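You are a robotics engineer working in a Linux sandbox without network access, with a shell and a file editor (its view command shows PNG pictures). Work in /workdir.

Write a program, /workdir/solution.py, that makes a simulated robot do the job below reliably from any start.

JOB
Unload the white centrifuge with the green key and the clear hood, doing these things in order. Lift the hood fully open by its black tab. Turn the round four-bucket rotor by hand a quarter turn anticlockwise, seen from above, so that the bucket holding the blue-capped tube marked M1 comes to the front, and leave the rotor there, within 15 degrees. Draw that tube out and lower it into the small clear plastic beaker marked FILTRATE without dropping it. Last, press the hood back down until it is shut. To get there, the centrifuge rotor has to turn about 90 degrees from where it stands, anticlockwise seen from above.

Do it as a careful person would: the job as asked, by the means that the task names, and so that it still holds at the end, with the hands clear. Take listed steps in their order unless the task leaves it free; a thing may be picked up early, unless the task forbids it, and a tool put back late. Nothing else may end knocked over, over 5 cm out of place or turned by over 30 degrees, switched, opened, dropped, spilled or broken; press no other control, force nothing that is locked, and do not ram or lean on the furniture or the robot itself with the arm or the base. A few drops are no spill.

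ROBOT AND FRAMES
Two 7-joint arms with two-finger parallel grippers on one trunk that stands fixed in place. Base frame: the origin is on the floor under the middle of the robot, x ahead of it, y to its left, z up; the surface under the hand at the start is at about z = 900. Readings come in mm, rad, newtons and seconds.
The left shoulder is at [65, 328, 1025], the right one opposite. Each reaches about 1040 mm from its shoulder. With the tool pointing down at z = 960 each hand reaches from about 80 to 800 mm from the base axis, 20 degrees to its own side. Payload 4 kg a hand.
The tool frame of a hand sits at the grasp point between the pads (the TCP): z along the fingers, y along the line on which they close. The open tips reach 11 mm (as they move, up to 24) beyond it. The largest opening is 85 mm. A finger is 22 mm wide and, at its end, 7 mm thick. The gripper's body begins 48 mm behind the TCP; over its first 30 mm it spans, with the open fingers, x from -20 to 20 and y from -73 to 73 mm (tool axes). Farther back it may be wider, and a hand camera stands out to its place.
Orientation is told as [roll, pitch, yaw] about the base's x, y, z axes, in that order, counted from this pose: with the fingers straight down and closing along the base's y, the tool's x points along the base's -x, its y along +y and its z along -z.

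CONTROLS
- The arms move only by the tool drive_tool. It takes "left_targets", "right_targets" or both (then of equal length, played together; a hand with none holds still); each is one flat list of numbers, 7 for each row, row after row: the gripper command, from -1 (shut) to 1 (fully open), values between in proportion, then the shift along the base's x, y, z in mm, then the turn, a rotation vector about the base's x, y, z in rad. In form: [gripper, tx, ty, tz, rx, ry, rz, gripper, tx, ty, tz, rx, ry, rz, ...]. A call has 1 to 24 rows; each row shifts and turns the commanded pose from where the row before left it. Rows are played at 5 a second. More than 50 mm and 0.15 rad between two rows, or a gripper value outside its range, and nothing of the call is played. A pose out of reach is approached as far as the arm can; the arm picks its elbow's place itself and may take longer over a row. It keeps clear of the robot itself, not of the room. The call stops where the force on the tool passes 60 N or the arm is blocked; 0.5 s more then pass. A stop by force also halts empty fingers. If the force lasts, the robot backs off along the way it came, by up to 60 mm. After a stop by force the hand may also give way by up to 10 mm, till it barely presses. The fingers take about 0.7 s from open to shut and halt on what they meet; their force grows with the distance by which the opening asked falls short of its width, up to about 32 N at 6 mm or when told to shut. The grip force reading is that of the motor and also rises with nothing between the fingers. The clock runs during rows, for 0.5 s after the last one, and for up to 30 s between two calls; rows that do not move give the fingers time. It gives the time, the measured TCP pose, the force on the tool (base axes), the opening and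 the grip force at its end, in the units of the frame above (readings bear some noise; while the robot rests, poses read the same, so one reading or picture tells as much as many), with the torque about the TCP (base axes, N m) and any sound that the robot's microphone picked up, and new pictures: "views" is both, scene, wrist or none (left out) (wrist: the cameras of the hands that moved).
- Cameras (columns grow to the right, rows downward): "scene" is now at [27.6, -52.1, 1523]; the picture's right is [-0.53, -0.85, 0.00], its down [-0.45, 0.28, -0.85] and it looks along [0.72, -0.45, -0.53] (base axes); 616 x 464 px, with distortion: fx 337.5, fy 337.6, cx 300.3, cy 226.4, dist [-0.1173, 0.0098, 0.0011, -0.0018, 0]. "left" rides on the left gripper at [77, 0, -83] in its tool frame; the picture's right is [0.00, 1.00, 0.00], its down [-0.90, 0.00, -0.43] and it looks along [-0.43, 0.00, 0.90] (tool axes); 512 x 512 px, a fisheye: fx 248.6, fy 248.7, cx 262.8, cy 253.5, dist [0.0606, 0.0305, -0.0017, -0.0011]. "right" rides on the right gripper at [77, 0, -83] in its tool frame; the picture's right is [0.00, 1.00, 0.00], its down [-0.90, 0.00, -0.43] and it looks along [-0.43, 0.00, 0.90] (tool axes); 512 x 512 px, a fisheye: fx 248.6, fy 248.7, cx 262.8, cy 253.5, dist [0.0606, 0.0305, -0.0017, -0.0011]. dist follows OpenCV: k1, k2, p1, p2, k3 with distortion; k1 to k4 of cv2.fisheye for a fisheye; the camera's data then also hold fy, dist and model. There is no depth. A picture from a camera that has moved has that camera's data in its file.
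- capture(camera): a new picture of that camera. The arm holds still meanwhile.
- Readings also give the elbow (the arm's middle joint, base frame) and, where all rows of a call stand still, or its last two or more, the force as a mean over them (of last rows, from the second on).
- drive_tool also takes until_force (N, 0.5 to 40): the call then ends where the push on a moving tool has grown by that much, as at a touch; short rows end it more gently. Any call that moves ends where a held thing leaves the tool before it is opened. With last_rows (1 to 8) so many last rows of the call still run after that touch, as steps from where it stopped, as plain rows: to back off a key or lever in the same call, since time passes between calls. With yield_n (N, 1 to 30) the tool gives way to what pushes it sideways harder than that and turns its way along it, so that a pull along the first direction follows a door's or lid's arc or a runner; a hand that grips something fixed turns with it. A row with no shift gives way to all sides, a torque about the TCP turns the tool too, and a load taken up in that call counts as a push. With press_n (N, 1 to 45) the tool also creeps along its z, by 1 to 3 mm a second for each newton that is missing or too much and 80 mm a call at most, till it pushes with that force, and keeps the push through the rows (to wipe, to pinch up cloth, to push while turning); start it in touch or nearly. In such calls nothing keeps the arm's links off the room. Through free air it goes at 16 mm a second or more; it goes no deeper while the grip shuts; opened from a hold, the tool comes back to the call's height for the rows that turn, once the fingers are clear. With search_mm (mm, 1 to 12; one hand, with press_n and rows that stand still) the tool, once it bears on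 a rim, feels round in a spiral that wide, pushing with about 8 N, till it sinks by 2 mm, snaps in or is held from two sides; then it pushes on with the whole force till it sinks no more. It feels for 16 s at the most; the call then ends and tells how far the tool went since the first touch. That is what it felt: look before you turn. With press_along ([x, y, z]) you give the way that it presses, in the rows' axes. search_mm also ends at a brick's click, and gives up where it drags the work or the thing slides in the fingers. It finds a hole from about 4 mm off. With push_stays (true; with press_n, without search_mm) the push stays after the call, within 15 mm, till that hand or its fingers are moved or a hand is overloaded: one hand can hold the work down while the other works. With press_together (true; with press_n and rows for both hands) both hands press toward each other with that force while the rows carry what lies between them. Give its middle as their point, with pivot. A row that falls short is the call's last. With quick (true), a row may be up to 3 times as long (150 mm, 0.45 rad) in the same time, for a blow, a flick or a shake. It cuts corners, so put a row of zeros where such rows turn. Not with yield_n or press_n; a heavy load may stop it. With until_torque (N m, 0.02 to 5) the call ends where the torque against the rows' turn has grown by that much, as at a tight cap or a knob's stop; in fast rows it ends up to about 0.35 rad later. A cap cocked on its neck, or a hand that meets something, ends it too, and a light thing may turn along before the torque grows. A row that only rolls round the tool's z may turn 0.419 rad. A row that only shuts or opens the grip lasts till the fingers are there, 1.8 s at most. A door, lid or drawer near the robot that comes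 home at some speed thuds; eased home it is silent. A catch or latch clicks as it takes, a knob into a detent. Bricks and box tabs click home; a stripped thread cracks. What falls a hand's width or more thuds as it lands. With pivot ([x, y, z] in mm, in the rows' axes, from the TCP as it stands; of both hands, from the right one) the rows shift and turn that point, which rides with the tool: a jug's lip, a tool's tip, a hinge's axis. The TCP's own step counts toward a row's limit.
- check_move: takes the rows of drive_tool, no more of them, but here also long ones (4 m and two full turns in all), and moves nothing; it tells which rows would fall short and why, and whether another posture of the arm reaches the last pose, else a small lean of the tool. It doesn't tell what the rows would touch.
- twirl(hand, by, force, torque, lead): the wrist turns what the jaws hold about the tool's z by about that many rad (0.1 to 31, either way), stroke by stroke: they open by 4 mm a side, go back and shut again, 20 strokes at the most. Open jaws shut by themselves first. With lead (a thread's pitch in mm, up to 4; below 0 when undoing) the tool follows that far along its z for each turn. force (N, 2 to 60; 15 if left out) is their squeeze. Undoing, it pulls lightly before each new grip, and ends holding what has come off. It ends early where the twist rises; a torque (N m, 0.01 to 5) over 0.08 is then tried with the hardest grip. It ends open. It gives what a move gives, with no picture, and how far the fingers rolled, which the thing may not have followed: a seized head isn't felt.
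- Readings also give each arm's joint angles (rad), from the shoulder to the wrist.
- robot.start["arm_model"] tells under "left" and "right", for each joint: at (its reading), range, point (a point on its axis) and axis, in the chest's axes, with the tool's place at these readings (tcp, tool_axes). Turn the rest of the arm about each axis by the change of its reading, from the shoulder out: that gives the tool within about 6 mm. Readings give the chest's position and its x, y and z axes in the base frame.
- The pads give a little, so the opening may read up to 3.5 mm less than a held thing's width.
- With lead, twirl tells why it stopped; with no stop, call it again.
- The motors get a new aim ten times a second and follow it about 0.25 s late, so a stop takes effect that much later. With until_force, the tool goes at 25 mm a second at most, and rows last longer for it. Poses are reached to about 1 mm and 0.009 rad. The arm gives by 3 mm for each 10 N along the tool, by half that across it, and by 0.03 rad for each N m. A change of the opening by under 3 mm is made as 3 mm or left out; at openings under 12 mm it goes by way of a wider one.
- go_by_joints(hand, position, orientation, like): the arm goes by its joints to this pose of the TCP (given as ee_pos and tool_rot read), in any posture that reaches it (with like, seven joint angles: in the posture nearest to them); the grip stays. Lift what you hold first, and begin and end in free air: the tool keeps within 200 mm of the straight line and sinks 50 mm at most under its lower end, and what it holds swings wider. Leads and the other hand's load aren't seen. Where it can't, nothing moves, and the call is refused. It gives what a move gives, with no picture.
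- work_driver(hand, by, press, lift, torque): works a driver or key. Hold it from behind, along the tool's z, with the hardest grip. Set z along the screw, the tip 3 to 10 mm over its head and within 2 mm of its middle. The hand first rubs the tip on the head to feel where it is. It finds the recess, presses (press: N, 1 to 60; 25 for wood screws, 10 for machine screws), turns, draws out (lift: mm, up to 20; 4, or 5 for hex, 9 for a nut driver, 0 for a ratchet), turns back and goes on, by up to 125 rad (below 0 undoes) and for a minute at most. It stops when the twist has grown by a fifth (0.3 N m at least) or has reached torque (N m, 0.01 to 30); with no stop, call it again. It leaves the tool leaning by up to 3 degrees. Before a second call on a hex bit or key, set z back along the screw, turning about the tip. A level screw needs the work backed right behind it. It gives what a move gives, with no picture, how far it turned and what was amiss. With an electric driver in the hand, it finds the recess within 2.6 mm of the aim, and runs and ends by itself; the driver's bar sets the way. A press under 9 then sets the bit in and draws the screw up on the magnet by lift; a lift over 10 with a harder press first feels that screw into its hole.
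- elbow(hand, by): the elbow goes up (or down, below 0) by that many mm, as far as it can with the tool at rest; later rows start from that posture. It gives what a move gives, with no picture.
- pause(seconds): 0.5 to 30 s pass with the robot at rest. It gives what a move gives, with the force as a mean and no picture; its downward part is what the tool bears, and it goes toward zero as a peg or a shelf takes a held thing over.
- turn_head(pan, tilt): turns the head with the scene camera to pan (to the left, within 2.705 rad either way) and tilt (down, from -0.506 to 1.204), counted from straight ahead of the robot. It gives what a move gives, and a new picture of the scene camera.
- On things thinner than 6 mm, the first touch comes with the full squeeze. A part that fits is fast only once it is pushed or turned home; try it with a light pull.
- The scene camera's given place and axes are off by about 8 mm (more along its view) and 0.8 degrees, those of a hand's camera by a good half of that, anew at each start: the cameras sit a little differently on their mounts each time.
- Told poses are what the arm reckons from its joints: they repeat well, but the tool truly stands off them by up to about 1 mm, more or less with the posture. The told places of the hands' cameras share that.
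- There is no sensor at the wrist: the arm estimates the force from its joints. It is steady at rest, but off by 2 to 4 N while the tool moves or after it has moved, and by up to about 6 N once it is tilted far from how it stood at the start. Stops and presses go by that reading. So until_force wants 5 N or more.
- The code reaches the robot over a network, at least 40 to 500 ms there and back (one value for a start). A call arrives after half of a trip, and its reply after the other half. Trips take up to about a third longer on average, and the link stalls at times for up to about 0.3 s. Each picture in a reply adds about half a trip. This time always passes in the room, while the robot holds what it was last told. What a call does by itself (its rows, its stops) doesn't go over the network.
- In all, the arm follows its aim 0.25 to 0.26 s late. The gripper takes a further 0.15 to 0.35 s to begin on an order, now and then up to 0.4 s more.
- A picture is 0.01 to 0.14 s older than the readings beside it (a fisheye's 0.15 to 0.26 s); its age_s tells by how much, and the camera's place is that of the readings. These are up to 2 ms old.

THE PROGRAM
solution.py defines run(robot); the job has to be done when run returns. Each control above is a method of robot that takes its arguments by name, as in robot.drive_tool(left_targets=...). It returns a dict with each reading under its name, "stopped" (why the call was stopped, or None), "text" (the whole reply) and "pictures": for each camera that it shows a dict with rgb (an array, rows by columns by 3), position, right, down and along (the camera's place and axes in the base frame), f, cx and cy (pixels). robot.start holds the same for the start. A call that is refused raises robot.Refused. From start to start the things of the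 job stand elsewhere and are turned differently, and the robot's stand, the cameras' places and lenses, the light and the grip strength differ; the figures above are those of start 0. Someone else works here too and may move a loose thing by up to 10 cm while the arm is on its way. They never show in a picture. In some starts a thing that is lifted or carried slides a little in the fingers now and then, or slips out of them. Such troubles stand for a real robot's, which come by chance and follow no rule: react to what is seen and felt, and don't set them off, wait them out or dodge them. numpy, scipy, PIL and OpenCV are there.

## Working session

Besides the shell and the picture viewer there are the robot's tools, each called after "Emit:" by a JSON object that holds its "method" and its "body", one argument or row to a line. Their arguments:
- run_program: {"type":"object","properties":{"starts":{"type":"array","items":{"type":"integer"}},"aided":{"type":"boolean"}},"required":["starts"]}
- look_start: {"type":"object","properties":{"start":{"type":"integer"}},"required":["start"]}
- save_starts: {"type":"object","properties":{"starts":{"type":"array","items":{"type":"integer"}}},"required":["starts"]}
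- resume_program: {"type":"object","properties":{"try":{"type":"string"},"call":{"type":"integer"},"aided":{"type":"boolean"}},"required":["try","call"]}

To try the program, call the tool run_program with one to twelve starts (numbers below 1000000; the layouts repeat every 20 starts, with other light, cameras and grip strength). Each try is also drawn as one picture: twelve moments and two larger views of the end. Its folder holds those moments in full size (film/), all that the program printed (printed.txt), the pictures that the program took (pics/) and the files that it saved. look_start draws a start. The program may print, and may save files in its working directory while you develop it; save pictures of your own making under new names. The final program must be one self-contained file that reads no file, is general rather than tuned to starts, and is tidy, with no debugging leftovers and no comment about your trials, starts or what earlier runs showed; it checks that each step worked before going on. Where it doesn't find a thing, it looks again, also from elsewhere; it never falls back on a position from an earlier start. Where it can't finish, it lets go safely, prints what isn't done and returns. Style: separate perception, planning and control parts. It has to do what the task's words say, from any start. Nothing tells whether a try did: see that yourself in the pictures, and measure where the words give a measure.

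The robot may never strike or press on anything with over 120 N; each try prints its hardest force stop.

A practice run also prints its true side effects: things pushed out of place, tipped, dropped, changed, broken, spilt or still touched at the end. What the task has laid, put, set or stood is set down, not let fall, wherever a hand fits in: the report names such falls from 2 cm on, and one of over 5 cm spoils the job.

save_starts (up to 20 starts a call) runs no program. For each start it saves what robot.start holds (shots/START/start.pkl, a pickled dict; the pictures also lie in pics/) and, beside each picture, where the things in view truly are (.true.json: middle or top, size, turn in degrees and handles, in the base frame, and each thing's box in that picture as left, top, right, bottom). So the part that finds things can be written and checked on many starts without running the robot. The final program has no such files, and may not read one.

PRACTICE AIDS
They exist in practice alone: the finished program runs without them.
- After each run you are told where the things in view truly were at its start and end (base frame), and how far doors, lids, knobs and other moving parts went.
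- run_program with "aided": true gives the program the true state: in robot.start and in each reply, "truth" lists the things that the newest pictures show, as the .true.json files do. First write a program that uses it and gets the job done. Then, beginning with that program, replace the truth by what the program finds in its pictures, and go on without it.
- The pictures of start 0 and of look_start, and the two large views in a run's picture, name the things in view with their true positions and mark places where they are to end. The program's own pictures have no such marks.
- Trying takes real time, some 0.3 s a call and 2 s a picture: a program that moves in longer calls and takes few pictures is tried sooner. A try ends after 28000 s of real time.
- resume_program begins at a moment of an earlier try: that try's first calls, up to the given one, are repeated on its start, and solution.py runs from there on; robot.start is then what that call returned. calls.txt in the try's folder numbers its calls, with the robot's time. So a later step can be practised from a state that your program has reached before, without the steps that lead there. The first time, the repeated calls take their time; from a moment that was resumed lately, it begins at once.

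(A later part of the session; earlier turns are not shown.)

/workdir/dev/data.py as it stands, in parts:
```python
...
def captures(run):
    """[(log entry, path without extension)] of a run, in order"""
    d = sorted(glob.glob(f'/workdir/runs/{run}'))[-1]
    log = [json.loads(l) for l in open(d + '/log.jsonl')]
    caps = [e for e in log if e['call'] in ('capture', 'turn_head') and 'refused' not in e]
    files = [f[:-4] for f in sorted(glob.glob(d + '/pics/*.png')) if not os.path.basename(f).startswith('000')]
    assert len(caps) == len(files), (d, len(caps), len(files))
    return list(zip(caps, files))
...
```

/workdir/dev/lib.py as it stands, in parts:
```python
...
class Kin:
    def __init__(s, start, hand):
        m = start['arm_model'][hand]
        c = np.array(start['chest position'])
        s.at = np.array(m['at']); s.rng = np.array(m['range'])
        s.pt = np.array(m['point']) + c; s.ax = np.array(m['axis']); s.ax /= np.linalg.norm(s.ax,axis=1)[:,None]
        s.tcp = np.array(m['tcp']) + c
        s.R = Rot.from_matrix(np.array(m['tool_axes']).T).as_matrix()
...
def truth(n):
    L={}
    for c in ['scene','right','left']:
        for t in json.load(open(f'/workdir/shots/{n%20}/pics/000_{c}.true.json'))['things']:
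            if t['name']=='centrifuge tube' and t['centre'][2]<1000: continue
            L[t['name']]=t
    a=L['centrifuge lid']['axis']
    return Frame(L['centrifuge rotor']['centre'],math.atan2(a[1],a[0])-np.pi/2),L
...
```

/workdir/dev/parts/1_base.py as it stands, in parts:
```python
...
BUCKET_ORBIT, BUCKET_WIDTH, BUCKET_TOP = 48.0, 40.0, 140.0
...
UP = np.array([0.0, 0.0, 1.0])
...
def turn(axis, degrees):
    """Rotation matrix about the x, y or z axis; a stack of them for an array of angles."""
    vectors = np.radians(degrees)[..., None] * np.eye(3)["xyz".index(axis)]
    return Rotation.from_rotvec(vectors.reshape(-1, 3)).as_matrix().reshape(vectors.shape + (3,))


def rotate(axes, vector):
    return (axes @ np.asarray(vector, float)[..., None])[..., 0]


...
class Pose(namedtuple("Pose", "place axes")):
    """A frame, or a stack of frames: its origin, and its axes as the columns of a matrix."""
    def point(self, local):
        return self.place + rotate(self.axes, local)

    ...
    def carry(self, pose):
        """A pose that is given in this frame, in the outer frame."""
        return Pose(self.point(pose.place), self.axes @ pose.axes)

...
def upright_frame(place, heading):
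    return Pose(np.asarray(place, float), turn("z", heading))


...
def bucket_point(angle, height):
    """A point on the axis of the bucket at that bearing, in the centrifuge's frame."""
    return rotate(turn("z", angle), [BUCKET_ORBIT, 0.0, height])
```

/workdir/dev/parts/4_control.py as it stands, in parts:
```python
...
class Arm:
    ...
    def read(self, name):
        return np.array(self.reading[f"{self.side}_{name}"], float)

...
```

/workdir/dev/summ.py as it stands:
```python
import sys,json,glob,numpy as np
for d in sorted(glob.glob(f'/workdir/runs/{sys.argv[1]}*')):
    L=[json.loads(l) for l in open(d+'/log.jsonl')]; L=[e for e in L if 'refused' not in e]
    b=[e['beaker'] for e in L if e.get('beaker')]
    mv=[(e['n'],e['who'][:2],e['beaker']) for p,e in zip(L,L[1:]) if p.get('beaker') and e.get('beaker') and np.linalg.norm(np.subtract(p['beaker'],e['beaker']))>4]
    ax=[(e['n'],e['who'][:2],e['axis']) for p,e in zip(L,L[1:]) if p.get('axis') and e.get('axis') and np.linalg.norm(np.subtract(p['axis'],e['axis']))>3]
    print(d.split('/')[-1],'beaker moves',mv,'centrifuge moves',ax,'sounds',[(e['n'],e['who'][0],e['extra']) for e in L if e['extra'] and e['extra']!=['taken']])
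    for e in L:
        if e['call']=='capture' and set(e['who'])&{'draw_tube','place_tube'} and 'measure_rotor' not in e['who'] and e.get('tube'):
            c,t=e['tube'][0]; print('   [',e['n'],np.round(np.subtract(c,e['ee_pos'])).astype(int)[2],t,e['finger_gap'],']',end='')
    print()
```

Emit:
{"method": "run_program", "body": {
  "starts": [0,2,5,8,11,13,17,27],
  "aided": true
}}

```text
start 0: the program ran to its end; ended at 252 s after 98 calls; force stops 0; side effects: none; picture: runs/012_start0/film.png
truly, at the start (base frame, mm): centrifuge lid middle [709.0, -525.0, 1047.0], turned to -0.0 degrees (shut 0.0, open 88.0); centrifuge rotor middle [711.0, -527.0, 996.0], turned to -0.0 degrees (shut 0.0, open 360.0); centrifuge tube middle [745.0, -493.0, 1031.0], turned 45.0 degrees; plastic beaker middle [342.0, -360.0, 935.0], turned 8.0 degrees; centrifuge start key middle [567.0, -468.0, 963.0], slid to -0.0 (shut 0.0, open 3.0); centrifuge tube middle [602.0, -233.0, 941.0], turned -141.0 degrees; centrifuge tube middle [634.0, -200.0, 941.0], turned -131.0 degrees; tube rack middle [651.0, -184.0, 915.0], turned -135.0 degrees; mud bench third unit top drawer middle [398.0, -468.0, 768.0], slid to 0.0 (shut 0.0, open 400.0); centrifuge tube middle [667.0, -168.0, 941.0], turned -133.0 degrees; centrifuge middle [686.0, -502.0, 968.0], turned -135.0 degrees
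truly, at the end (base frame, mm): centrifuge lid middle [709.0, -525.0, 1047.0], turned to -0.0 degrees (shut 0.0, open 88.0); centrifuge rotor middle [710.0, -527.0, 996.0], turned to 86.8 degrees (shut 0.0, open 360.0); centrifuge tube middle [341.0, -359.0, 941.0], turned 117.0 degrees; plastic beaker middle [342.0, -360.0, 935.0], turned 8.0 degrees; centrifuge start key middle [567.0, -467.0, 963.0], slid to -0.0 (shut 0.0, open 3.0); centrifuge tube middle [602.0, -233.0, 941.0], turned -141.0 degrees; centrifuge tube middle [634.0, -200.0, 941.0], turned -131.0 degrees; centrifuge middle [686.0, -502.0, 968.0], turned -135.0 degrees; centrifuge tube middle [667.0, -168.0, 941.0], turned -133.0 degrees; tube rack middle [651.0, -184.0, 915.0], turned -135.0 degrees; water bath start key middle [836.0, -171.0, 959.0], slid to -0.0 (shut 0.0, open 3.0); mud bench third unit top drawer middle [398.0, -468.0, 768.0], slid to 0.0 (shut 0.0, open 400.0)
truly, parts that move: centrifuge lid turns from 0 (shut) to 88 (open) degrees: -0 at the start, -0 to 86.8 on the way, -0 at the end; centrifuge rotor turns from 0 (shut) to 360 (open) degrees: -0 at the start, -2.5 to 86.8 on the way, 86.8 at the end; centrifuge start key slides from 0 (shut) to 3 (open) mm: -0 at the start, -0 to -0 on the way, -0 at the end; mud bench third unit top drawer slides from 0 (shut) to 400 (open) mm: 0 at the start, 0 to 0 on the way, 0 at the end; water bath start key slides from 0 (shut) to 3 (open) mm: -0 at the start, -0 to -0 on the way, -0 at the end; filter vent valve turns from 0 (shut) to 90 (open) degrees: 90 at the start, 90 to 90 on the way, 90 at the end; water bath temp dial turns from 0 (shut) to 180 (open) degrees: 0 at the start, 0 to 0 on the way, 0 at the end; water bath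 hood turns from 0 (shut) to 88 (open) degrees: -0 at the start, -0 to -0 on the way, -0 at the end
Done.

start 2: the program ran to its end; ended at 223 s after 99 calls; force stops 0; side effects: none; picture: runs/012_start2/film.png
truly, at the start (base frame, mm): centrifuge lid middle [525.0, 780.0, 1047.0], turned to -0.0 degrees (shut 0.0, open 88.0); centrifuge rotor middle [527.0, 781.0, 996.0], turned to -0.0 degrees (shut 0.0, open 360.0); centrifuge tube middle [493.0, 815.0, 1031.0], turned 135.0 degrees; plastic beaker middle [566.0, 387.0, 935.0], turned -35.0 degrees; centrifuge tube middle [200.0, 705.0, 941.0], turned -41.0 degrees; centrifuge tube middle [233.0, 672.0, 941.0], turned -51.0 degrees; centrifuge tube middle [168.0, 738.0, 941.0], turned -43.0 degrees; tube rack middle [184.0, 721.0, 915.0], turned -45.0 degrees; water bath start key middle [171.0, 907.0, 959.0], slid to -0.0 (shut 0.0, open 3.0); water bath temp dial middle [115.0, 949.0, 961.0], turned to 0.0 degrees (shut 0.0, open 180.0); centrifuge start key middle [468.0, 637.0, 963.0], slid to -0.0 (shut 0.0, open 3.0); centrifuge middle [502.0, 757.0, 968.0], turned -45.0 degrees; microfibre cloth middle [-68.0, 920.0, 901.0], its own corners [[-288.0, 941.0, 866.0], [-59.0, 713.0, 862.0], [155.0, 915.0, 903.0], [-67.0, 1142.0, 905.0]], 96% lying open; water bath hood middle [199.0, 1076.0, 1061.0], turned to -0.0 degrees (shut 0.0, open 88.0)
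truly, at the end (base frame, mm): centrifuge lid middle [525.0, 780.0, 1047.0], turned to -0.0 degrees (shut 0.0, open 88.0); centrifuge rotor middle [527.0, 781.0, 996.0], turned to 89.2 degrees (shut 0.0, open 360.0); centrifuge tube middle [564.0, 387.0, 941.0], turned -135.0 degrees; plastic beaker middle [565.0, 388.0, 935.0], turned -35.0 degrees; centrifuge start key middle [468.0, 637.0, 963.0], slid to -0.0 (shut 0.0, open 3.0); centrifuge tube middle [233.0, 672.0, 941.0], turned -51.0 degrees; centrifuge tube middle [200.0, 705.0, 941.0], turned -41.0 degrees; centrifuge middle [502.0, 757.0, 968.0], turned -45.0 degrees; centrifuge tube middle [168.0, 738.0, 941.0], turned -43.0 degrees; tube rack middle [184.0, 721.0, 915.0], turned -45.0 degrees; water bath start key middle [171.0, 907.0, 959.0], slid to -0.0 (shut 0.0, open 3.0); mud bench third unit top drawer middle [468.0, 468.0, 768.0], slid to 0.0 (shut 0.0, open 400.0)
truly, parts that move: centrifuge lid turns from 0 (shut) to 88 (open) degrees: -0 at the start, -0 to 86.6 on the way, -0 at the end; centrifuge rotor turns from 0 (shut) to 360 (open) degrees: -0 at the start, -1.6 to 89.2 on the way, 89.2 at the end; water bath start key slides from 0 (shut) to 3 (open) mm: -0 at the start, -0 to -0 on the way, -0 at the end; water bath temp dial turns from 0 (shut) to 180 (open) degrees: 0 at the start, 0 to 0 on the way, 0 at the end; centrifuge start key slides from 0 (shut) to 3 (open) mm: -0 at the start, -0 to -0 on the way, -0 at the end; water bath hood turns from 0 (shut) to 88 (open) degrees: -0 at the start, -0 to -0 on the way, -0 at the end; mud bench third unit top drawer slides from 0 (shut) to 400 (open) mm: 0 at the start, 0 to 0 on the way, 0 at the end; filter vent valve turns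 from 0 (shut) to 90 (open) degrees: 90 at the start, 90 to 90 on the way, 90 at the end
Done.

start 5: the program ran to its end; ended at 199 s after 97 calls; force stops 0; side effects: none; picture: runs/012_start5/film.png
truly, at the start (base frame, mm): centrifuge lid middle [709.0, -525.0, 1047.0], turned to -0.0 degrees (shut 0.0, open 88.0); centrifuge rotor middle [711.0, -527.0, 996.0], turned to -0.0 degrees (shut 0.0, open 360.0); centrifuge tube middle [745.0, -493.0, 1031.0], turned 45.0 degrees; plastic beaker middle [472.0, -382.0, 935.0], turned -115.0 degrees; centrifuge start key middle [567.0, -468.0, 963.0], slid to -0.0 (shut 0.0, open 3.0); centrifuge tube middle [602.0, -233.0, 941.0], turned -141.0 degrees; centrifuge tube middle [634.0, -200.0, 941.0], turned -131.0 degrees; tube rack middle [651.0, -184.0, 915.0], turned -135.0 degrees; mud bench third unit top drawer middle [398.0, -468.0, 768.0], slid to 0.0 (shut 0.0, open 400.0); centrifuge tube middle [667.0, -168.0, 941.0], turned -133.0 degrees; centrifuge middle [686.0, -502.0, 968.0], turned -135.0 degrees
truly, at the end (base frame, mm): centrifuge lid middle [708.0, -525.0, 1047.0], turned to -0.0 degrees (shut 0.0, open 88.0); centrifuge rotor middle [710.0, -526.0, 996.0], turned to 89.2 degrees (shut 0.0, open 360.0); centrifuge tube middle [470.0, -381.0, 941.0], turned 134.0 degrees; plastic beaker middle [471.0, -382.0, 935.0], turned -115.0 degrees; centrifuge start key middle [566.0, -466.0, 963.0], slid to -0.0 (shut 0.0, open 3.0); centrifuge tube middle [602.0, -233.0, 941.0], turned -141.0 degrees; centrifuge tube middle [634.0, -200.0, 941.0], turned -131.0 degrees; centrifuge middle [685.0, -501.0, 968.0], turned -135.0 degrees; centrifuge tube middle [667.0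, -168.0, 941.0], turned -133.0 degrees; tube rack middle [651.0, -184.0, 915.0], turned -135.0 degrees; water bath start key middle [836.0, -171.0, 959.0], slid to -0.0 (shut 0.0, open 3.0); mud bench third unit top drawer middle [398.0, -468.0, 768.0], slid to 0.0 (shut 0.0, open 400.0)
truly, parts that move: centrifuge lid turns from 0 (shut) to 88 (open) degrees: -0 at the start, -0 to 87.3 on the way, -0 at the end; centrifuge rotor turns from 0 (shut) to 360 (open) degrees: -0 at the start, -0.2 to 89.3 on the way, 89.2 at the end; centrifuge start key slides from 0 (shut) to 3 (open) mm: -0 at the start, -0 to -0 on the way, -0 at the end; mud bench third unit top drawer slides from 0 (shut) to 400 (open) mm: 0 at the start, 0 to 0 on the way, 0 at the end; water bath start key slides from 0 (shut) to 3 (open) mm: -0 at the start, -0 to -0 on the way, -0 at the end; filter vent valve turns from 0 (shut) to 90 (open) degrees: 90 at the start, 90 to 90 on the way, 90 at the end; water bath temp dial turns from 0 (shut) to 180 (open) degrees: 0 at the start, 0 to 0 on the way, 0 at the end; water bath hood turns from 0 (shut) to 88 (open) degrees: -0 at the start, -0 to -0 on the way, -0 at the end
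Done.

start 8: the program ran to its end; ended at 199 s after 96 calls; force stops 0; side effects: none; picture: runs/012_start8/film.png
truly, at the start (base frame, mm): centrifuge lid middle [873.0, 230.0, 1047.0], turned to -0.0 degrees (shut 0.0, open 88.0); centrifuge rotor middle [875.0, 230.0, 996.0], turned to -0.0 degrees (shut 0.0, open 360.0); centrifuge tube middle [875.0, 278.0, 1031.0], turned 90.0 degrees; plastic beaker middle [502.0, 242.0, 935.0], turned 162.0 degrees; centrifuge tube middle [590.0, 361.0, 941.0], turned -96.0 degrees; centrifuge tube middle [590.0, 407.0, 941.0], turned -86.0 degrees; centrifuge tube middle [590.0, 453.0, 941.0], turned -88.0 degrees; tube rack middle [590.0, 430.0, 915.0], turned -90.0 degrees; filter pump switch middle [761.0, -270.0, 965.0], turned to 0.0 degrees (shut 0.0, open 90.0); centrifuge start key middle [732.0, 170.0, 963.0], slid to -0.0 (shut 0.0, open 3.0); water bath start key middle [712.0, 570.0, 959.0], slid to -0.0 (shut 0.0, open 3.0)
truly, at the end (base frame, mm): centrifuge lid middle [873.0, 230.0, 1047.0], turned to -0.0 degrees (shut 0.0, open 88.0); centrifuge rotor middle [875.0, 230.0, 996.0], turned to 89.1 degrees (shut 0.0, open 360.0); centrifuge tube middle [500.0, 243.0, 941.0], turned -158.0 degrees; plastic beaker middle [502.0, 242.0, 935.0], turned 162.0 degrees; centrifuge start key middle [731.0, 170.0, 963.0], slid to -0.0 (shut 0.0, open 3.0); centrifuge tube middle [590.0, 361.0, 941.0], turned -96.0 degrees; centrifuge tube middle [590.0, 407.0, 941.0], turned -86.0 degrees; centrifuge middle [840.0, 230.0, 968.0], turned -90.0 degrees; centrifuge tube middle [590.0, 453.0, 941.0], turned -88.0 degrees; tube rack middle [590.0, 430.0, 915.0], turned -90.0 degrees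; water bath start key middle [712.0, 570.0, 959.0], slid to -0.0 (shut 0.0, open 3.0); filter pump switch middle [761.0, -270.0, 965.0], turned to 0.0 degrees (shut 0.0, open 90.0); mud bench third unit top drawer middle [612.0, 50.0, 768.0], slid to 0.0 (shut 0.0, open 400.0)
truly, parts that move: centrifuge lid turns from 0 (shut) to 88 (open) degrees: -0 at the start, -0 to 86.8 on the way, -0 at the end; centrifuge rotor turns from 0 (shut) to 360 (open) degrees: -0 at the start, -0 to 89.1 on the way, 89.1 at the end; filter pump switch turns from 0 (shut) to 90 (open) degrees: 0 at the start, 0 to 0 on the way, 0 at the end; centrifuge start key slides from 0 (shut) to 3 (open) mm: -0 at the start, -0 to -0 on the way, -0 at the end; water bath start key slides from 0 (shut) to 3 (open) mm: -0 at the start, -0 to -0 on the way, -0 at the end; mud bench third unit top drawer slides from 0 (shut) to 400 (open) mm: 0 at the start, 0 to 0 on the way, 0 at the end; filter vent valve turns from 0 (shut) to 90 (open) degrees: 90 at the start, 90 to 90 on the way, 90 at the end; water bath temp dial turns from 0 (shut) to 180 (open) degrees: 0 at the start, 0 to 0 on the way, 0 at the end
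Done.

start 11: the program ran to its end; ended at 197 s after 95 calls; force stops 0; side effects: none; picture: runs/012_start11/film.png
truly, at the start (base frame, mm): centrifuge lid middle [744.0, -490.0, 1047.0], turned to -0.0 degrees (shut 0.0, open 88.0); centrifuge rotor middle [746.0, -491.0, 996.0], turned to -0.0 degrees (shut 0.0, open 360.0); centrifuge tube middle [780.0, -457.0, 1031.0], turned 45.0 degrees; plastic beaker middle [554.0, -269.0, 935.0], turned -84.0 degrees; centrifuge start key middle [602.0, -432.0, 963.0], slid to -0.0 (shut 0.0, open 3.0); centrifuge tube middle [637.0, -197.0, 941.0], turned -141.0 degrees; mud bench third unit top drawer middle [433.0, -433.0, 768.0], slid to 0.0 (shut 0.0, open 400.0); centrifuge tube middle [670.0, -165.0, 941.0], turned -131.0 degrees; tube rack middle [686.0, -148.0, 915.0], turned -135.0 degrees; centrifuge middle [721.0, -467.0, 968.0], turned -135.0 degrees; centrifuge tube middle [702.0, -132.0, 941.0], turned -133.0 degrees
truly, at the end (base frame, mm): centrifuge lid middle [744.0, -490.0, 1047.0], turned to -0.0 degrees (shut 0.0, open 88.0); centrifuge rotor middle [746.0, -491.0, 996.0], turned to 89.8 degrees (shut 0.0, open 360.0); centrifuge tube middle [553.0, -270.0, 941.0], turned 135.0 degrees; plastic beaker middle [553.0, -270.0, 935.0], turned -84.0 degrees; centrifuge start key middle [602.0, -432.0, 963.0], slid to -0.0 (shut 0.0, open 3.0); centrifuge tube middle [637.0, -197.0, 941.0], turned -141.0 degrees; centrifuge tube middle [670.0, -165.0, 941.0], turned -131.0 degrees; centrifuge middle [721.0, -467.0, 968.0], turned -135.0 degrees; centrifuge tube middle [702.0, -132.0, 941.0], turned -133.0 degrees; tube rack middle [686.0, -148.0, 915.0], turned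 -135.0 degrees; water bath start key middle [871.0, -136.0, 959.0], slid to -0.0 (shut 0.0, open 3.0); mud bench third unit top drawer middle [433.0, -433.0, 768.0], slid to 0.0 (shut 0.0, open 400.0)
truly, parts that move: centrifuge lid turns from 0 (shut) to 88 (open) degrees: -0 at the start, -0 to 86.6 on the way, -0 at the end; centrifuge rotor turns from 0 (shut) to 360 (open) degrees: -0 at the start, -0 to 89.8 on the way, 89.8 at the end; centrifuge start key slides from 0 (shut) to 3 (open) mm: -0 at the start, -0 to -0 on the way, -0 at the end; mud bench third unit top drawer slides from 0 (shut) to 400 (open) mm: 0 at the start, 0 to 0 on the way, 0 at the end; water bath start key slides from 0 (shut) to 3 (open) mm: -0 at the start, -0 to -0 on the way, -0 at the end; filter vent valve turns from 0 (shut) to 90 (open) degrees: 90 at the start, 90 to 90 on the way, 90 at the end; water bath temp dial turns from 0 (shut) to 180 (open) degrees: 0 at the start, 0 to 0 on the way, 0 at the end; water bath hood turns from 0 (shut) to 88 (open) degrees: -0 at the start, -0 to -0 on the way, -0 at the end
Done.

start 13: the program ran to its end; ended at 216 s after 97 calls; force stops 0; side effects: none; picture: runs/012_start13/film.png
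truly, at the start (base frame, mm): centrifuge lid middle [709.0, -525.0, 1047.0], turned to -0.0 degrees (shut 0.0, open 88.0); centrifuge rotor middle [711.0, -527.0, 996.0], turned to -0.0 degrees (shut 0.0, open 360.0); centrifuge tube middle [745.0, -493.0, 1031.0], turned 45.0 degrees; plastic beaker middle [362.0, -477.0, 935.0], turned 97.0 degrees; centrifuge start key middle [567.0, -468.0, 963.0], slid to -0.0 (shut 0.0, open 3.0); centrifuge tube middle [602.0, -233.0, 941.0], turned -141.0 degrees; centrifuge tube middle [634.0, -200.0, 941.0], turned -131.0 degrees; tube rack middle [651.0, -184.0, 915.0], turned -135.0 degrees; mud bench third unit top drawer middle [398.0, -468.0, 768.0], slid to 0.0 (shut 0.0, open 400.0); centrifuge tube middle [667.0, -168.0, 941.0], turned -133.0 degrees; centrifuge middle [686.0, -502.0, 968.0], turned -135.0 degrees
truly, at the end (base frame, mm): centrifuge lid middle [709.0, -525.0, 1047.0], turned to -0.0 degrees (shut 0.0, open 88.0); centrifuge rotor middle [711.0, -527.0, 996.0], turned to 89.4 degrees (shut 0.0, open 360.0); centrifuge tube middle [362.0, -476.0, 941.0], turned 120.0 degrees; plastic beaker middle [362.0, -477.0, 935.0], turned 97.0 degrees; centrifuge start key middle [567.0, -468.0, 963.0], slid to -0.0 (shut 0.0, open 3.0); centrifuge tube middle [602.0, -233.0, 941.0], turned -141.0 degrees; centrifuge tube middle [634.0, -200.0, 941.0], turned -131.0 degrees; centrifuge middle [686.0, -502.0, 968.0], turned -135.0 degrees; centrifuge tube middle [667.0, -168.0, 941.0], turned -133.0 degrees; tube rack middle [651.0, -184.0, 915.0], turned -135.0 degrees; water bath start key middle [836.0, -171.0, 959.0], slid to -0.0 (shut 0.0, open 3.0); mud bench third unit top drawer middle [398.0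, -468.0, 768.0], slid to 0.0 (shut 0.0, open 400.0)
truly, parts that move: centrifuge lid turns from 0 (shut) to 88 (open) degrees: -0 at the start, -0 to 86.5 on the way, -0 at the end; centrifuge rotor turns from 0 (shut) to 360 (open) degrees: -0 at the start, -0 to 89.4 on the way, 89.4 at the end; centrifuge start key slides from 0 (shut) to 3 (open) mm: -0 at the start, -0 to -0 on the way, -0 at the end; mud bench third unit top drawer slides from 0 (shut) to 400 (open) mm: 0 at the start, 0 to 0 on the way, 0 at the end; water bath start key slides from 0 (shut) to 3 (open) mm: -0 at the start, -0 to -0 on the way, -0 at the end; filter vent valve turns from 0 (shut) to 90 (open) degrees: 90 at the start, 90 to 90 on the way, 90 at the end; water bath temp dial turns from 0 (shut) to 180 (open) degrees: 0 at the start, 0 to 0 on the way, 0 at the end; water bath hood turns from 0 (shut) to 88 (open) degrees: -0 at the start, -0 to -0 on the way, -0 at the end
Done.

start 17: the program ran to its end; ended at 225 s after 95 calls; force stops 0; side effects: none; picture: runs/012_start17/film.png
truly, at the start (base frame, mm): centrifuge lid middle [737.0, 568.0, 1047.0], turned to -0.0 degrees (shut 0.0, open 88.0); centrifuge rotor middle [739.0, 569.0, 996.0], turned to -0.0 degrees (shut 0.0, open 360.0); centrifuge tube middle [705.0, 603.0, 1031.0], turned 135.0 degrees; plastic beaker middle [517.0, 233.0, 935.0], turned -121.0 degrees; centrifuge tube middle [445.0, 460.0, 941.0], turned -51.0 degrees; centrifuge tube middle [412.0, 493.0, 941.0], turned -41.0 degrees; centrifuge tube middle [380.0, 525.0, 941.0], turned -43.0 degrees; tube rack middle [396.0, 509.0, 915.0], turned -45.0 degrees; centrifuge start key middle [680.0, 425.0, 963.0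], slid to -0.0 (shut 0.0, open 3.0); water bath start key middle [384.0, 695.0, 959.0], slid to -0.0 (shut 0.0, open 3.0); water bath temp dial middle [327.0, 737.0, 961.0], turned to 0.0 degrees (shut 0.0, open 180.0)
truly, at the end (base frame, mm): centrifuge lid middle [737.0, 567.0, 1047.0], turned to -0.0 degrees (shut 0.0, open 88.0); centrifuge rotor middle [739.0, 568.0, 996.0], turned to 90.3 degrees (shut 0.0, open 360.0); centrifuge tube middle [517.0, 231.0, 941.0], turned -135.0 degrees; plastic beaker middle [517.0, 232.0, 935.0], turned -122.0 degrees; centrifuge start key middle [679.0, 425.0, 963.0], slid to -0.0 (shut 0.0, open 3.0); centrifuge tube middle [445.0, 460.0, 941.0], turned -51.0 degrees; centrifuge tube middle [412.0, 493.0, 941.0], turned -41.0 degrees; centrifuge middle [714.0, 544.0, 968.0], turned -45.0 degrees; centrifuge tube middle [380.0, 525.0, 941.0], turned -43.0 degrees; tube rack middle [396.0, 509.0, 915.0], turned -45.0 degrees; water bath start key middle [384.0, 695.0, 959.0], slid to -0.0 (shut 0.0, open 3.0); mud bench third unit top drawer middle [680.0, 256.0, 768.0], slid to 0.0 (shut 0.0, open 400.0)
truly, parts that move: centrifuge lid turns from 0 (shut) to 88 (open) degrees: -0 at the start, -0 to 86.9 on the way, -0 at the end; centrifuge rotor turns from 0 (shut) to 360 (open) degrees: -0 at the start, -0.1 to 90.4 on the way, 90.3 at the end; centrifuge start key slides from 0 (shut) to 3 (open) mm: -0 at the start, -0 to -0 on the way, -0 at the end; water bath start key slides from 0 (shut) to 3 (open) mm: -0 at the start, -0 to -0 on the way, -0 at the end; water bath temp dial turns from 0 (shut) to 180 (open) degrees: 0 at the start, 0 to 0 on the way, 0 at the end; mud bench third unit top drawer slides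 from 0 (shut) to 400 (open) mm: 0 at the start, 0 to 0 on the way, 0 at the end; filter vent valve turns from 0 (shut) to 90 (open) degrees: 90 at the start, 90 to 90 on the way, 90 at the end; water bath hood turns from 0 (shut) to 88 (open) degrees: -0 at the start, -0 to -0 on the way, -0 at the end
Done.

start 27: the program ran to its end; ended at 236 s after 96 calls; force stops 0; side effects: none; picture: runs/012_start27/film.png
truly, at the start (base frame, mm): centrifuge lid middle [873.0, 230.0, 1047.0], turned to -0.0 degrees (shut 0.0, open 88.0); centrifuge rotor middle [875.0, 230.0, 996.0], turned to -0.0 degrees (shut 0.0, open 360.0); centrifuge tube middle [875.0, 278.0, 1031.0], turned 90.0 degrees; plastic beaker middle [583.0, -145.0, 935.0], turned -158.0 degrees; centrifuge tube middle [590.0, 361.0, 941.0], turned -96.0 degrees; centrifuge tube middle [590.0, 407.0, 941.0], turned -86.0 degrees; centrifuge tube middle [590.0, 453.0, 941.0], turned -88.0 degrees; tube rack middle [590.0, 430.0, 915.0], turned -90.0 degrees; filter pump switch middle [761.0, -270.0, 965.0], turned to 0.0 degrees (shut 0.0, open 90.0); centrifuge start key middle [732.0, 170.0, 963.0], slid to -0.0 (shut 0.0, open 3.0)
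truly, at the end (base frame, mm): centrifuge lid middle [872.0, 229.0, 1047.0], turned to -0.0 degrees (shut 0.0, open 88.0); centrifuge rotor middle [874.0, 229.0, 996.0], turned to 89.1 degrees (shut 0.0, open 360.0); centrifuge tube middle [582.0, -146.0, 941.0], turned 175.0 degrees; plastic beaker middle [583.0, -145.0, 935.0], turned -158.0 degrees; centrifuge start key middle [731.0, 170.0, 963.0], slid to -0.0 (shut 0.0, open 3.0); centrifuge tube middle [590.0, 361.0, 941.0], turned -96.0 degrees; centrifuge tube middle [590.0, 407.0, 941.0], turned -86.0 degrees; centrifuge middle [839.0, 230.0, 968.0], turned -90.0 degrees; centrifuge tube middle [590.0, 453.0, 941.0], turned -88.0 degrees; tube rack middle [590.0, 430.0, 915.0], turned -90.0 degrees; water bath start key middle [712.0, 570.0, 959.0], slid to -0.0 (shut 0.0, open 3.0); filter pump switch middle [761.0, -270.0, 965.0], turned to 0.0 degrees (shut 0.0, open 90.0); mud bench third unit top drawer middle [612.0, 50.0, 768.0], slid to 0.0 (shut 0.0, open 400.0)
truly, parts that move: centrifuge lid turns from 0 (shut) to 88 (open) degrees: -0 at the start, -0 to 87 on the way, -0 at the end; centrifuge rotor turns from 0 (shut) to 360 (open) degrees: -0 at the start, -0.1 to 89.2 on the way, 89.1 at the end; filter pump switch turns from 0 (shut) to 90 (open) degrees: 0 at the start, 0 to 0 on the way, 0 at the end; centrifuge start key slides from 0 (shut) to 3 (open) mm: -0 at the start, -0 to -0 on the way, -0 at the end; water bath start key slides from 0 (shut) to 3 (open) mm: -0 at the start, -0 to -0 on the way, -0 at the end; mud bench third unit top drawer slides from 0 (shut) to 400 (open) mm: 0 at the start, 0 to 0 on the way, 0 at the end; filter vent valve turns from 0 (shut) to 90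 (open) degrees: 90 at the start, 90 to 90 on the way, 90 at the end; water bath temp dial turns from 0 (shut) to 180 (open) degrees: 0 at the start, 0 to 0 on the way, 0 at the end
Done.
```

```bash
cd /workdir/dev; python3 summ.py 012_ | cut -c1-260
```

```text
012_start0 beaker moves [] centrifuge moves [] sounds []Traceback (most recent call last):
  File "/workdir/dev/summ.py", line 10, in <module>
    c,t=e['tube'][0]; print('   [',e['n'],np.round(np.subtract(c,e['ee_pos'])).astype(int)[2],t,e['finger_gap'],']',end='')
                                                   ~~~~~~~~~~~^^^^^^^^^^^^^^^
TypeError: unsupported operand type(s) for -: 'float' and 'NoneType'
```

```bash
cd /workdir/dev; sed -i "s/if e\['call'\]=='capture' and set(e\['who'\])/if e['call']=='drive_tool' and 5<e['finger_gap']<30 and set(e['who'])/" summ.py; python3 summ.py 012_ | cut -c1-260; python3 summ.py 011_ | cut -c1-260 | grep -v start
```

```text
012_start0 beaker moves [] centrifuge moves [] sounds []
   [ 62 -49 0 26.0 ]   [ 63 -49 0 26.0 ]   [ 65 -49 0 26.0 ]   [ 67 -49 0 26.0 ]   [ 69 -49 0 26.0 ]   [ 71 -49 0 26.0 ]   [ 73 -49 0 26.0 ]
012_start11 beaker moves [] centrifuge moves [] sounds []
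   [ 61 -48 0 25.6 ]   [ 62 -47 0 25.6 ]   [ 64 -47 0 25.6 ]   [ 66 -47 0 25.6 ]   [ 68 -48 0 25.6 ]   [ 70 -48 0 25.6 ]
012_start13 beaker moves [] centrifuge moves [] sounds []
   [ 63 -47 0 25.6 ]   [ 64 -47 0 25.6 ]   [ 66 -48 0 25.6 ]   [ 68 -48 1 25.6 ]   [ 70 -48 1 25.6 ]   [ 72 -47 1 25.6 ]
012_start17 beaker moves [] centrifuge moves [] sounds []
   [ 61 -45 0 25.5 ]   [ 62 -44 0 25.5 ]   [ 64 -44 0 25.5 ]   [ 66 -44 0 25.5 ]   [ 68 -44 0 25.5 ]   [ 70 -44 0 25.5 ]
012_start2 beaker moves [] centrifuge moves [] sounds []
   [ 65 -46 0 25.5 ]   [ 66 -46 0 25.5 ]   [ 68 -46 0 25.5 ]   [ 70 -46 0 25.5 ]   [ 72 -46 0 25.5 ]   [ 74 -46 0 25.5 ]
012_start27 beaker moves [] centrifuge moves [] sounds []
   [ 62 -45 0 25.5 ]   [ 63 -44 0 25.5 ]   [ 65 -45 0 25.5 ]   [ 67 -45 0 25.5 ]   [ 69 -45 0 25.5 ]   [ 71 -44 0 25.5 ]
012_start5 beaker moves [] centrifuge moves [] sounds []
   [ 63 -48 0 25.6 ]   [ 64 -48 0 25.6 ]   [ 66 -47 0 25.6 ]   [ 68 -47 0 25.6 ]   [ 70 -47 0 25.6 ]   [ 72 -48 0 25.6 ]
012_start8 beaker moves [] centrifuge moves [] sounds []
   [ 62 -44 1 26.0 ]   [ 63 -44 1 26.0 ]   [ 65 -44 1 26.0 ]   [ 67 -45 1 26.0 ]   [ 69 -44 1 26.0 ]   [ 71 -45 1 26.0 ]
   [ 61 -46 0 26.0 ]   [ 62 -46 0 26.0 ]   [ 64 -47 0 26.0 ]   [ 66 -46 0 26.0 ]   [ 68 -46 0 26.0 ]   [ 69 -46 0 26.0 ]
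   [ 63 -48 0 26.7 ]   [ 64 -46 0 26.7 ]   [ 66 -47 0 26.7 ]   [ 68 -47 0 26.7 ]   [ 70 -48 0 26.7 ]   [ 71 -48 0 26.7 ]
   [ 60 -44 0 26.8 ]   [ 61 -44 0 26.8 ]   [ 63 -44 0 26.8 ]   [ 65 -44 0 26.8 ]   [ 67 -43 0 26.8 ]   [ 68 -43 0 26.8 ]
   [ 63 -42 0 26.0 ]   [ 64 -42 0 26.0 ]   [ 66 -42 0 26.0 ]   [ 68 -42 0 26.0 ]   [ 70 -42 0 26.0 ]   [ 71 -42 0 26.0 ]
   [ 67 -42 0 26.4 ]   [ 68 -42 0 26.4 ]   [ 70 -41 0 26.4 ]   [ 72 -41 0 26.4 ]   [ 74 -42 0 26.4 ]   [ 75 -41 0 26.4 ]
```

```bash
cd /workdir/dev; cat > parts/2_perception.py <<'EOF'
# =====================================================================================
# Perception
# =====================================================================================

# Points on visible contours, each with the contour's direction. A thin bright line is a
# ridge; any other contour is an edge that has its brighter side to the left.
Outline = namedtuple("Outline", "points directions is_ridge")
Fit = namedtuple("Fit", "values support")

PANEL_FRAME = Pose(np.array([-146.0, 0.0, 59.5]), turn("y", -35.0))
PANEL_BORDER = ((-43.0, -120.0), (-43.0, 120.0))
PANEL = ((-36.0, -112.0), (36.0, 112.0))
DISPLAY = ((-15.0, -13.0), (15.0, 92.0))
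KEY, KEY_WIDTH = np.array([-146.4, -60.1, 66.0]), 22.0
BOWL_RADIUS, BOWL_TOP, BUCKET_RIM_RADIUS = 89.0, 135.0, 18.0
BEAKER_RADIUS = 27.0
GREEN, BLUE = 1, 2
MOUNT_SPREAD = np.array([4.0, 4.0, 4.0, 0.5, 0.5, 0.5])


def unit(vectors):
    return vectors / np.linalg.norm(vectors, axis=-1, keepdims=True)


def joined(*outlines):
    return Outline(*map(np.concatenate, zip(*outlines)))


def placed(outline, frame):
    return Outline(frame.point(outline.points), rotate(frame.axes, outline.directions), outline.is_ridge)


def circle(middle, radius, count):
    spokes = turn("z", np.arange(count) * 360.0 / count)
    return Outline(middle + radius * spokes[..., 0], spokes[..., 1], np.ones(count, bool))


def edge(start, end):
    """A straight edge in the plane z = 0, short of its corners."""
    start, end = np.append(start, 0.0), np.append(end, 0.0)
    count, direction = math.ceil(np.linalg.norm(end - start) / 9.0), unit(end - start)
    return Outline(np.linspace(start + 5.0 * direction, end - 5.0 * direction, count),
                   np.tile(direction, (count, 1)), np.zeros(count, bool))


def rectangle(low, high, bright):
    corners = [low, (high[0], low[1]), high, (low[0], high[1]), low][::1 if bright else -1]
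    return joined(*map(edge, corners, corners[1:]))


def body_outline():
    panel = joined(rectangle(*PANEL, bright=False), rectangle(*DISPLAY, bright=True),
                   edge(*PANEL_BORDER[::-1]))
    return joined(placed(panel, PANEL_FRAME), circle(UP * BOWL_TOP, BOWL_RADIUS, 40))


def rotor_outline(angle):
    return joined(*(circle(bucket_point(angle + quarter, BUCKET_TOP), BUCKET_RIM_RADIUS, 16)
                    for quarter in (0.0, 90.0, 180.0, 270.0)))


class View:
    """A picture with its camera. mount is the camera's shift and turn from its told place."""

    def __init__(self, picture, mount, finger_gap=None):
        axes = np.array([picture["right"], picture["down"], picture["along"]], float).T
        self.told = Pose(np.array(picture["position"], float), Rotation.from_matrix(axes).as_matrix())
        self.mount, self.finger_gap = mount, finger_gap
        self.focal = np.array([picture["f"], picture.get("fy", picture["f"])], float)
        self.centre = np.array([picture["cx"], picture["cy"]], float)
        self.distortion = np.array(picture.get("dist", np.zeros(5)), float)
        self.is_fisheye = picture.get("model") == "fisheye"
        self.colours = cv2.GaussianBlur(np.asarray(picture["rgb"], np.float32), (0, 0), 0.6)
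        self.grey = self.colours.mean(axis=2)

    @property
    def camera(self):
        swing = Rotation.from_rotvec(np.radians(self.mount[3:])).as_matrix()
        return self.told.carry(Pose(self.mount[:3], swing))

    def project(self, points):
        local = self.camera.local(points)
        aside = np.linalg.norm(local[..., :2], axis=-1, keepdims=True) + 1e-9
        off_axis = np.arctan2(aside, local[..., 2:])
        if self.is_fisheye:
            angle = np.minimum(off_axis, 1.5)
            radius = angle * np.polyval([*self.distortion[::-1], 1.0], angle ** 2)
            return self.centre + self.focal * local[..., :2] / aside * radius
        k1, k2, p1, p2, k3 = self.distortion
        flat = local[..., :2] / aside * np.tan(np.minimum(off_axis, 1.0))
        square = np.sum(flat ** 2, axis=-1, keepdims=True)
        gain = np.polyval([k3, k2, k1, 1.0], square) + 2.0 * (flat @ [p2, p1])[..., None]
        return self.centre + self.focal * (flat * gain + square * [p2, p1])

    def on_level(self, pixel, height):
        """Where the pixel's ray meets the level at that height; None if it never does."""
        matrix = np.vstack([np.column_stack([np.diag(self.focal), self.centre]), UP])
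        lens = cv2.fisheye if self.is_fisheye else cv2
        flat = lens.undistortPoints(np.array([[pixel]], float), matrix, self.distortion)
        camera = self.camera
        ray = rotate(camera.axes, np.append(flat, 1.0))
        distance = (height - camera.place[2]) / ray[2]
        return camera.place + distance * ray if distance > 0.0 else None

    def shows(self, pixels):
        """Whether pixels are in the picture and, on a hand, clear of the fingers."""
        inside = np.all((pixels > 3.0) & (pixels < np.array(self.grey.shape[::-1]) - 4.0), axis=-1)
        across, down = np.moveaxis((pixels - self.centre) / self.focal, -1, 0)
        if self.finger_gap is None:
            return inside
        between = (np.abs(across) < min(0.17, self.finger_gap / 270.0)) & (down < 0.57)
        return inside & (np.hypot(across, down) < 1.1) & ((down < 0.11) | between)

    def brightness(self, pixels):
        return ndimage.map_coordinates(self.grey, [pixels[..., 1], pixels[..., 0]], order=1, mode="nearest")

    def pixel_size(self, point):
        return np.linalg.norm(point - self.told.place, axis=-1) / self.focal[0]

    def spots(self, channel, height, width):
        """The places of green or blue spots that would be about that wide at that height."""
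        colours = self.colours / self.colours.mean(axis=(0, 1)) * self.grey.mean()
        others = np.delete(colours, channel, axis=2).max(axis=2)
        vivid = (colours[..., channel] - others) / (colours[..., channel] + 25.0) > 0.13
        _, _, stats, middles = cv2.connectedComponentsWithStats(vivid.astype(np.uint8))
        places = []
        for area, middle in zip(stats[1:, cv2.CC_STAT_AREA], middles[1:]):
            place = self.on_level(middle, height) if area > 4 else None
            if place is not None and 0.45 < 1.13 * area ** 0.5 * self.pixel_size(place) / width < 1.6:
                places.append(place)
        return places

    def trace(self, outline, reach):
        """Looks across the outline, reach pixels to each side, for its contours.

        Gives the pixels found, the normals there, the contrasts, and which points are in sight.
        """
        pixels = self.project(outline.points)
        normals = unit(self.project(outline.points + outline.directions) - pixels)[..., ::-1] * [1.0, -1.0]
        offsets = np.arange(-reach - 2.5, reach + 2.6, 0.5)
        profile = self.brightness(pixels[..., None, :] + offsets[:, None] * normals[..., None, :])
        flanks = np.maximum(profile[..., :-8], profile[..., 8:])
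        ridges = profile[..., 4:-4] - (profile[..., :-8] + profile[..., 8:] + 2.0 * flanks) / 4.0
        response = np.where(outline.is_ridge[..., None], ridges, profile[..., 6:-2] - profile[..., 2:-6])
        best = np.argmax(response[..., 1:-1], axis=-1)[..., None] + 1
        before, peak, after, level = (np.take_along_axis(values, best + step, -1) for values, step in
                                      ((response, -1), (response, 0), (response, 1), (profile, 4)))
        between = np.clip((after - before) / np.maximum(4.0 * peak - 2.0 * (before + after), 1e-3), -1, 1)
        found = pixels + (offsets[best + 4] + 0.5 * between) * normals
        return found, normals, (peak / (level + 15.0))[..., 0], self.shows(pixels)


def clearness(contrast):
    """From 0 for mere grain to 1 for a clear contour."""
    return np.clip((contrast - 0.05) / 0.1, 0.0, 1.0)


def fit_outline(views, outline_at, guess, spread, reaches, free_mount=False):
    """Adjusts the values that place an outline, and if asked the camera's mount, to the views.

    The support is the share of the outline in sight that lies on clear contours in the end.
    """
    count = len(guess)
    if free_mount:
        guess, spread = np.append(guess, np.zeros(6)), np.append(spread, MOUNT_SPREAD)

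    def outline_with(steps):
        values = guess + steps * spread
        if free_mount:
            for view in views:
                view.mount = values[count:]
        return outline_at(values[:count])

    def misfit(steps, traces):
        points = outline_with(steps).points
        errors = np.concatenate([
            np.sum((view.project(points) - found) * normals, axis=-1) * clearness(contrast) * in_sight
            for view, (found, normals, contrast, in_sight) in zip(views, traces)])
        return np.append(np.arctan(errors / 0.7), steps)

    steps = np.zeros(len(guess))
    for reach in reaches:
        outline = outline_with(steps)
        traces = [view.trace(outline, reach) for view in views]
        steps = optimize.least_squares(misfit, steps, args=(traces,), max_nfev=12, ftol=1e-4).x
    outline = outline_with(steps)
    traces = [view.trace(outline, 0.5) for view in views]
    clear = np.concatenate([clearness(contrast)[in_sight] for _, _, contrast, in_sight in traces])
    return Fit((guess + steps * spread)[:count], clear.sum() / max(len(clear), 0.4 * len(outline.points)))


EOF
cat > pv.py <<'EOF'
import numpy as np, cv2, json, re
np.set_printoptions(precision=2, suppress=True, linewidth=200)
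exec(open('/workdir/dev/parts/1_base.py').read() + open('/workdir/dev/parts/2_perception.py').read())
import lib, data
def true_frame(n):
    C, L = lib.truth(n); return upright_frame([*C.o[:2], 900.0], np.degrees(C.yaw)), np.array([*L['plastic beaker']['centre'][:2], 900.0])
def run_views(run, pat, mount=None):
    out = []; gap = 85; d = sorted(data.glob.glob(f'/workdir/runs/{run}'))[-1]
    log = [json.loads(l) for l in open(d + '/log.jsonl')]
    for e, f in data.captures(run):
        if re.search(pat, '<'.join(e['who'])):
            gap = [x['finger_gap'] for x in log if x['n'] < e['n'] and x.get('finger_gap') is not None][-1:] or [85]
            v = View(data.pic(f), np.zeros(6) if mount is None else mount, None if e['cam'] in ('scene', None) else gap[0]); v.e = e; v.f = f; out.append(v)
    return out
def draw(v, outlines, box=None, sc=3):
    im = cv2.resize(cv2.imread(v.f + '.png'), None, fx=sc, fy=sc, interpolation=cv2.INTER_CUBIC)
    for o in outlines:
        for p in v.project(o if isinstance(o, np.ndarray) else o.points): cv2.circle(im, tuple(np.round((p + 0.5) * sc - 0.5).astype(int)), 1, (0, 0, 255), -1)
    return im if box is None else im[box[1] * sc:box[3] * sc, box[0] * sc:box[2] * sc]
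RUNS = ['008_start3', '008_start4'] + [f'011_start{n}' for n in (1, 7, 10, 12, 14, 19)] + [f'012_start{n}' for n in (0, 2, 5, 8, 11, 13, 17, 27)]
EOF
cat > t1.py <<'EOF'
from pv import *
run='012_start8'; C,_=true_frame(8); vs=run_views(run,'find_centr')
o=placed(joined(body_outline(),rotor_outline(90.)),C)
cv2.imwrite('/workdir/tmp/m.png',np.hstack([draw(v,[o,C.point(KEY)[None]],(130,50,400,330)) for v in vs[:2]]))
EOF
python3 t1.py
```

```text
(no output)
```

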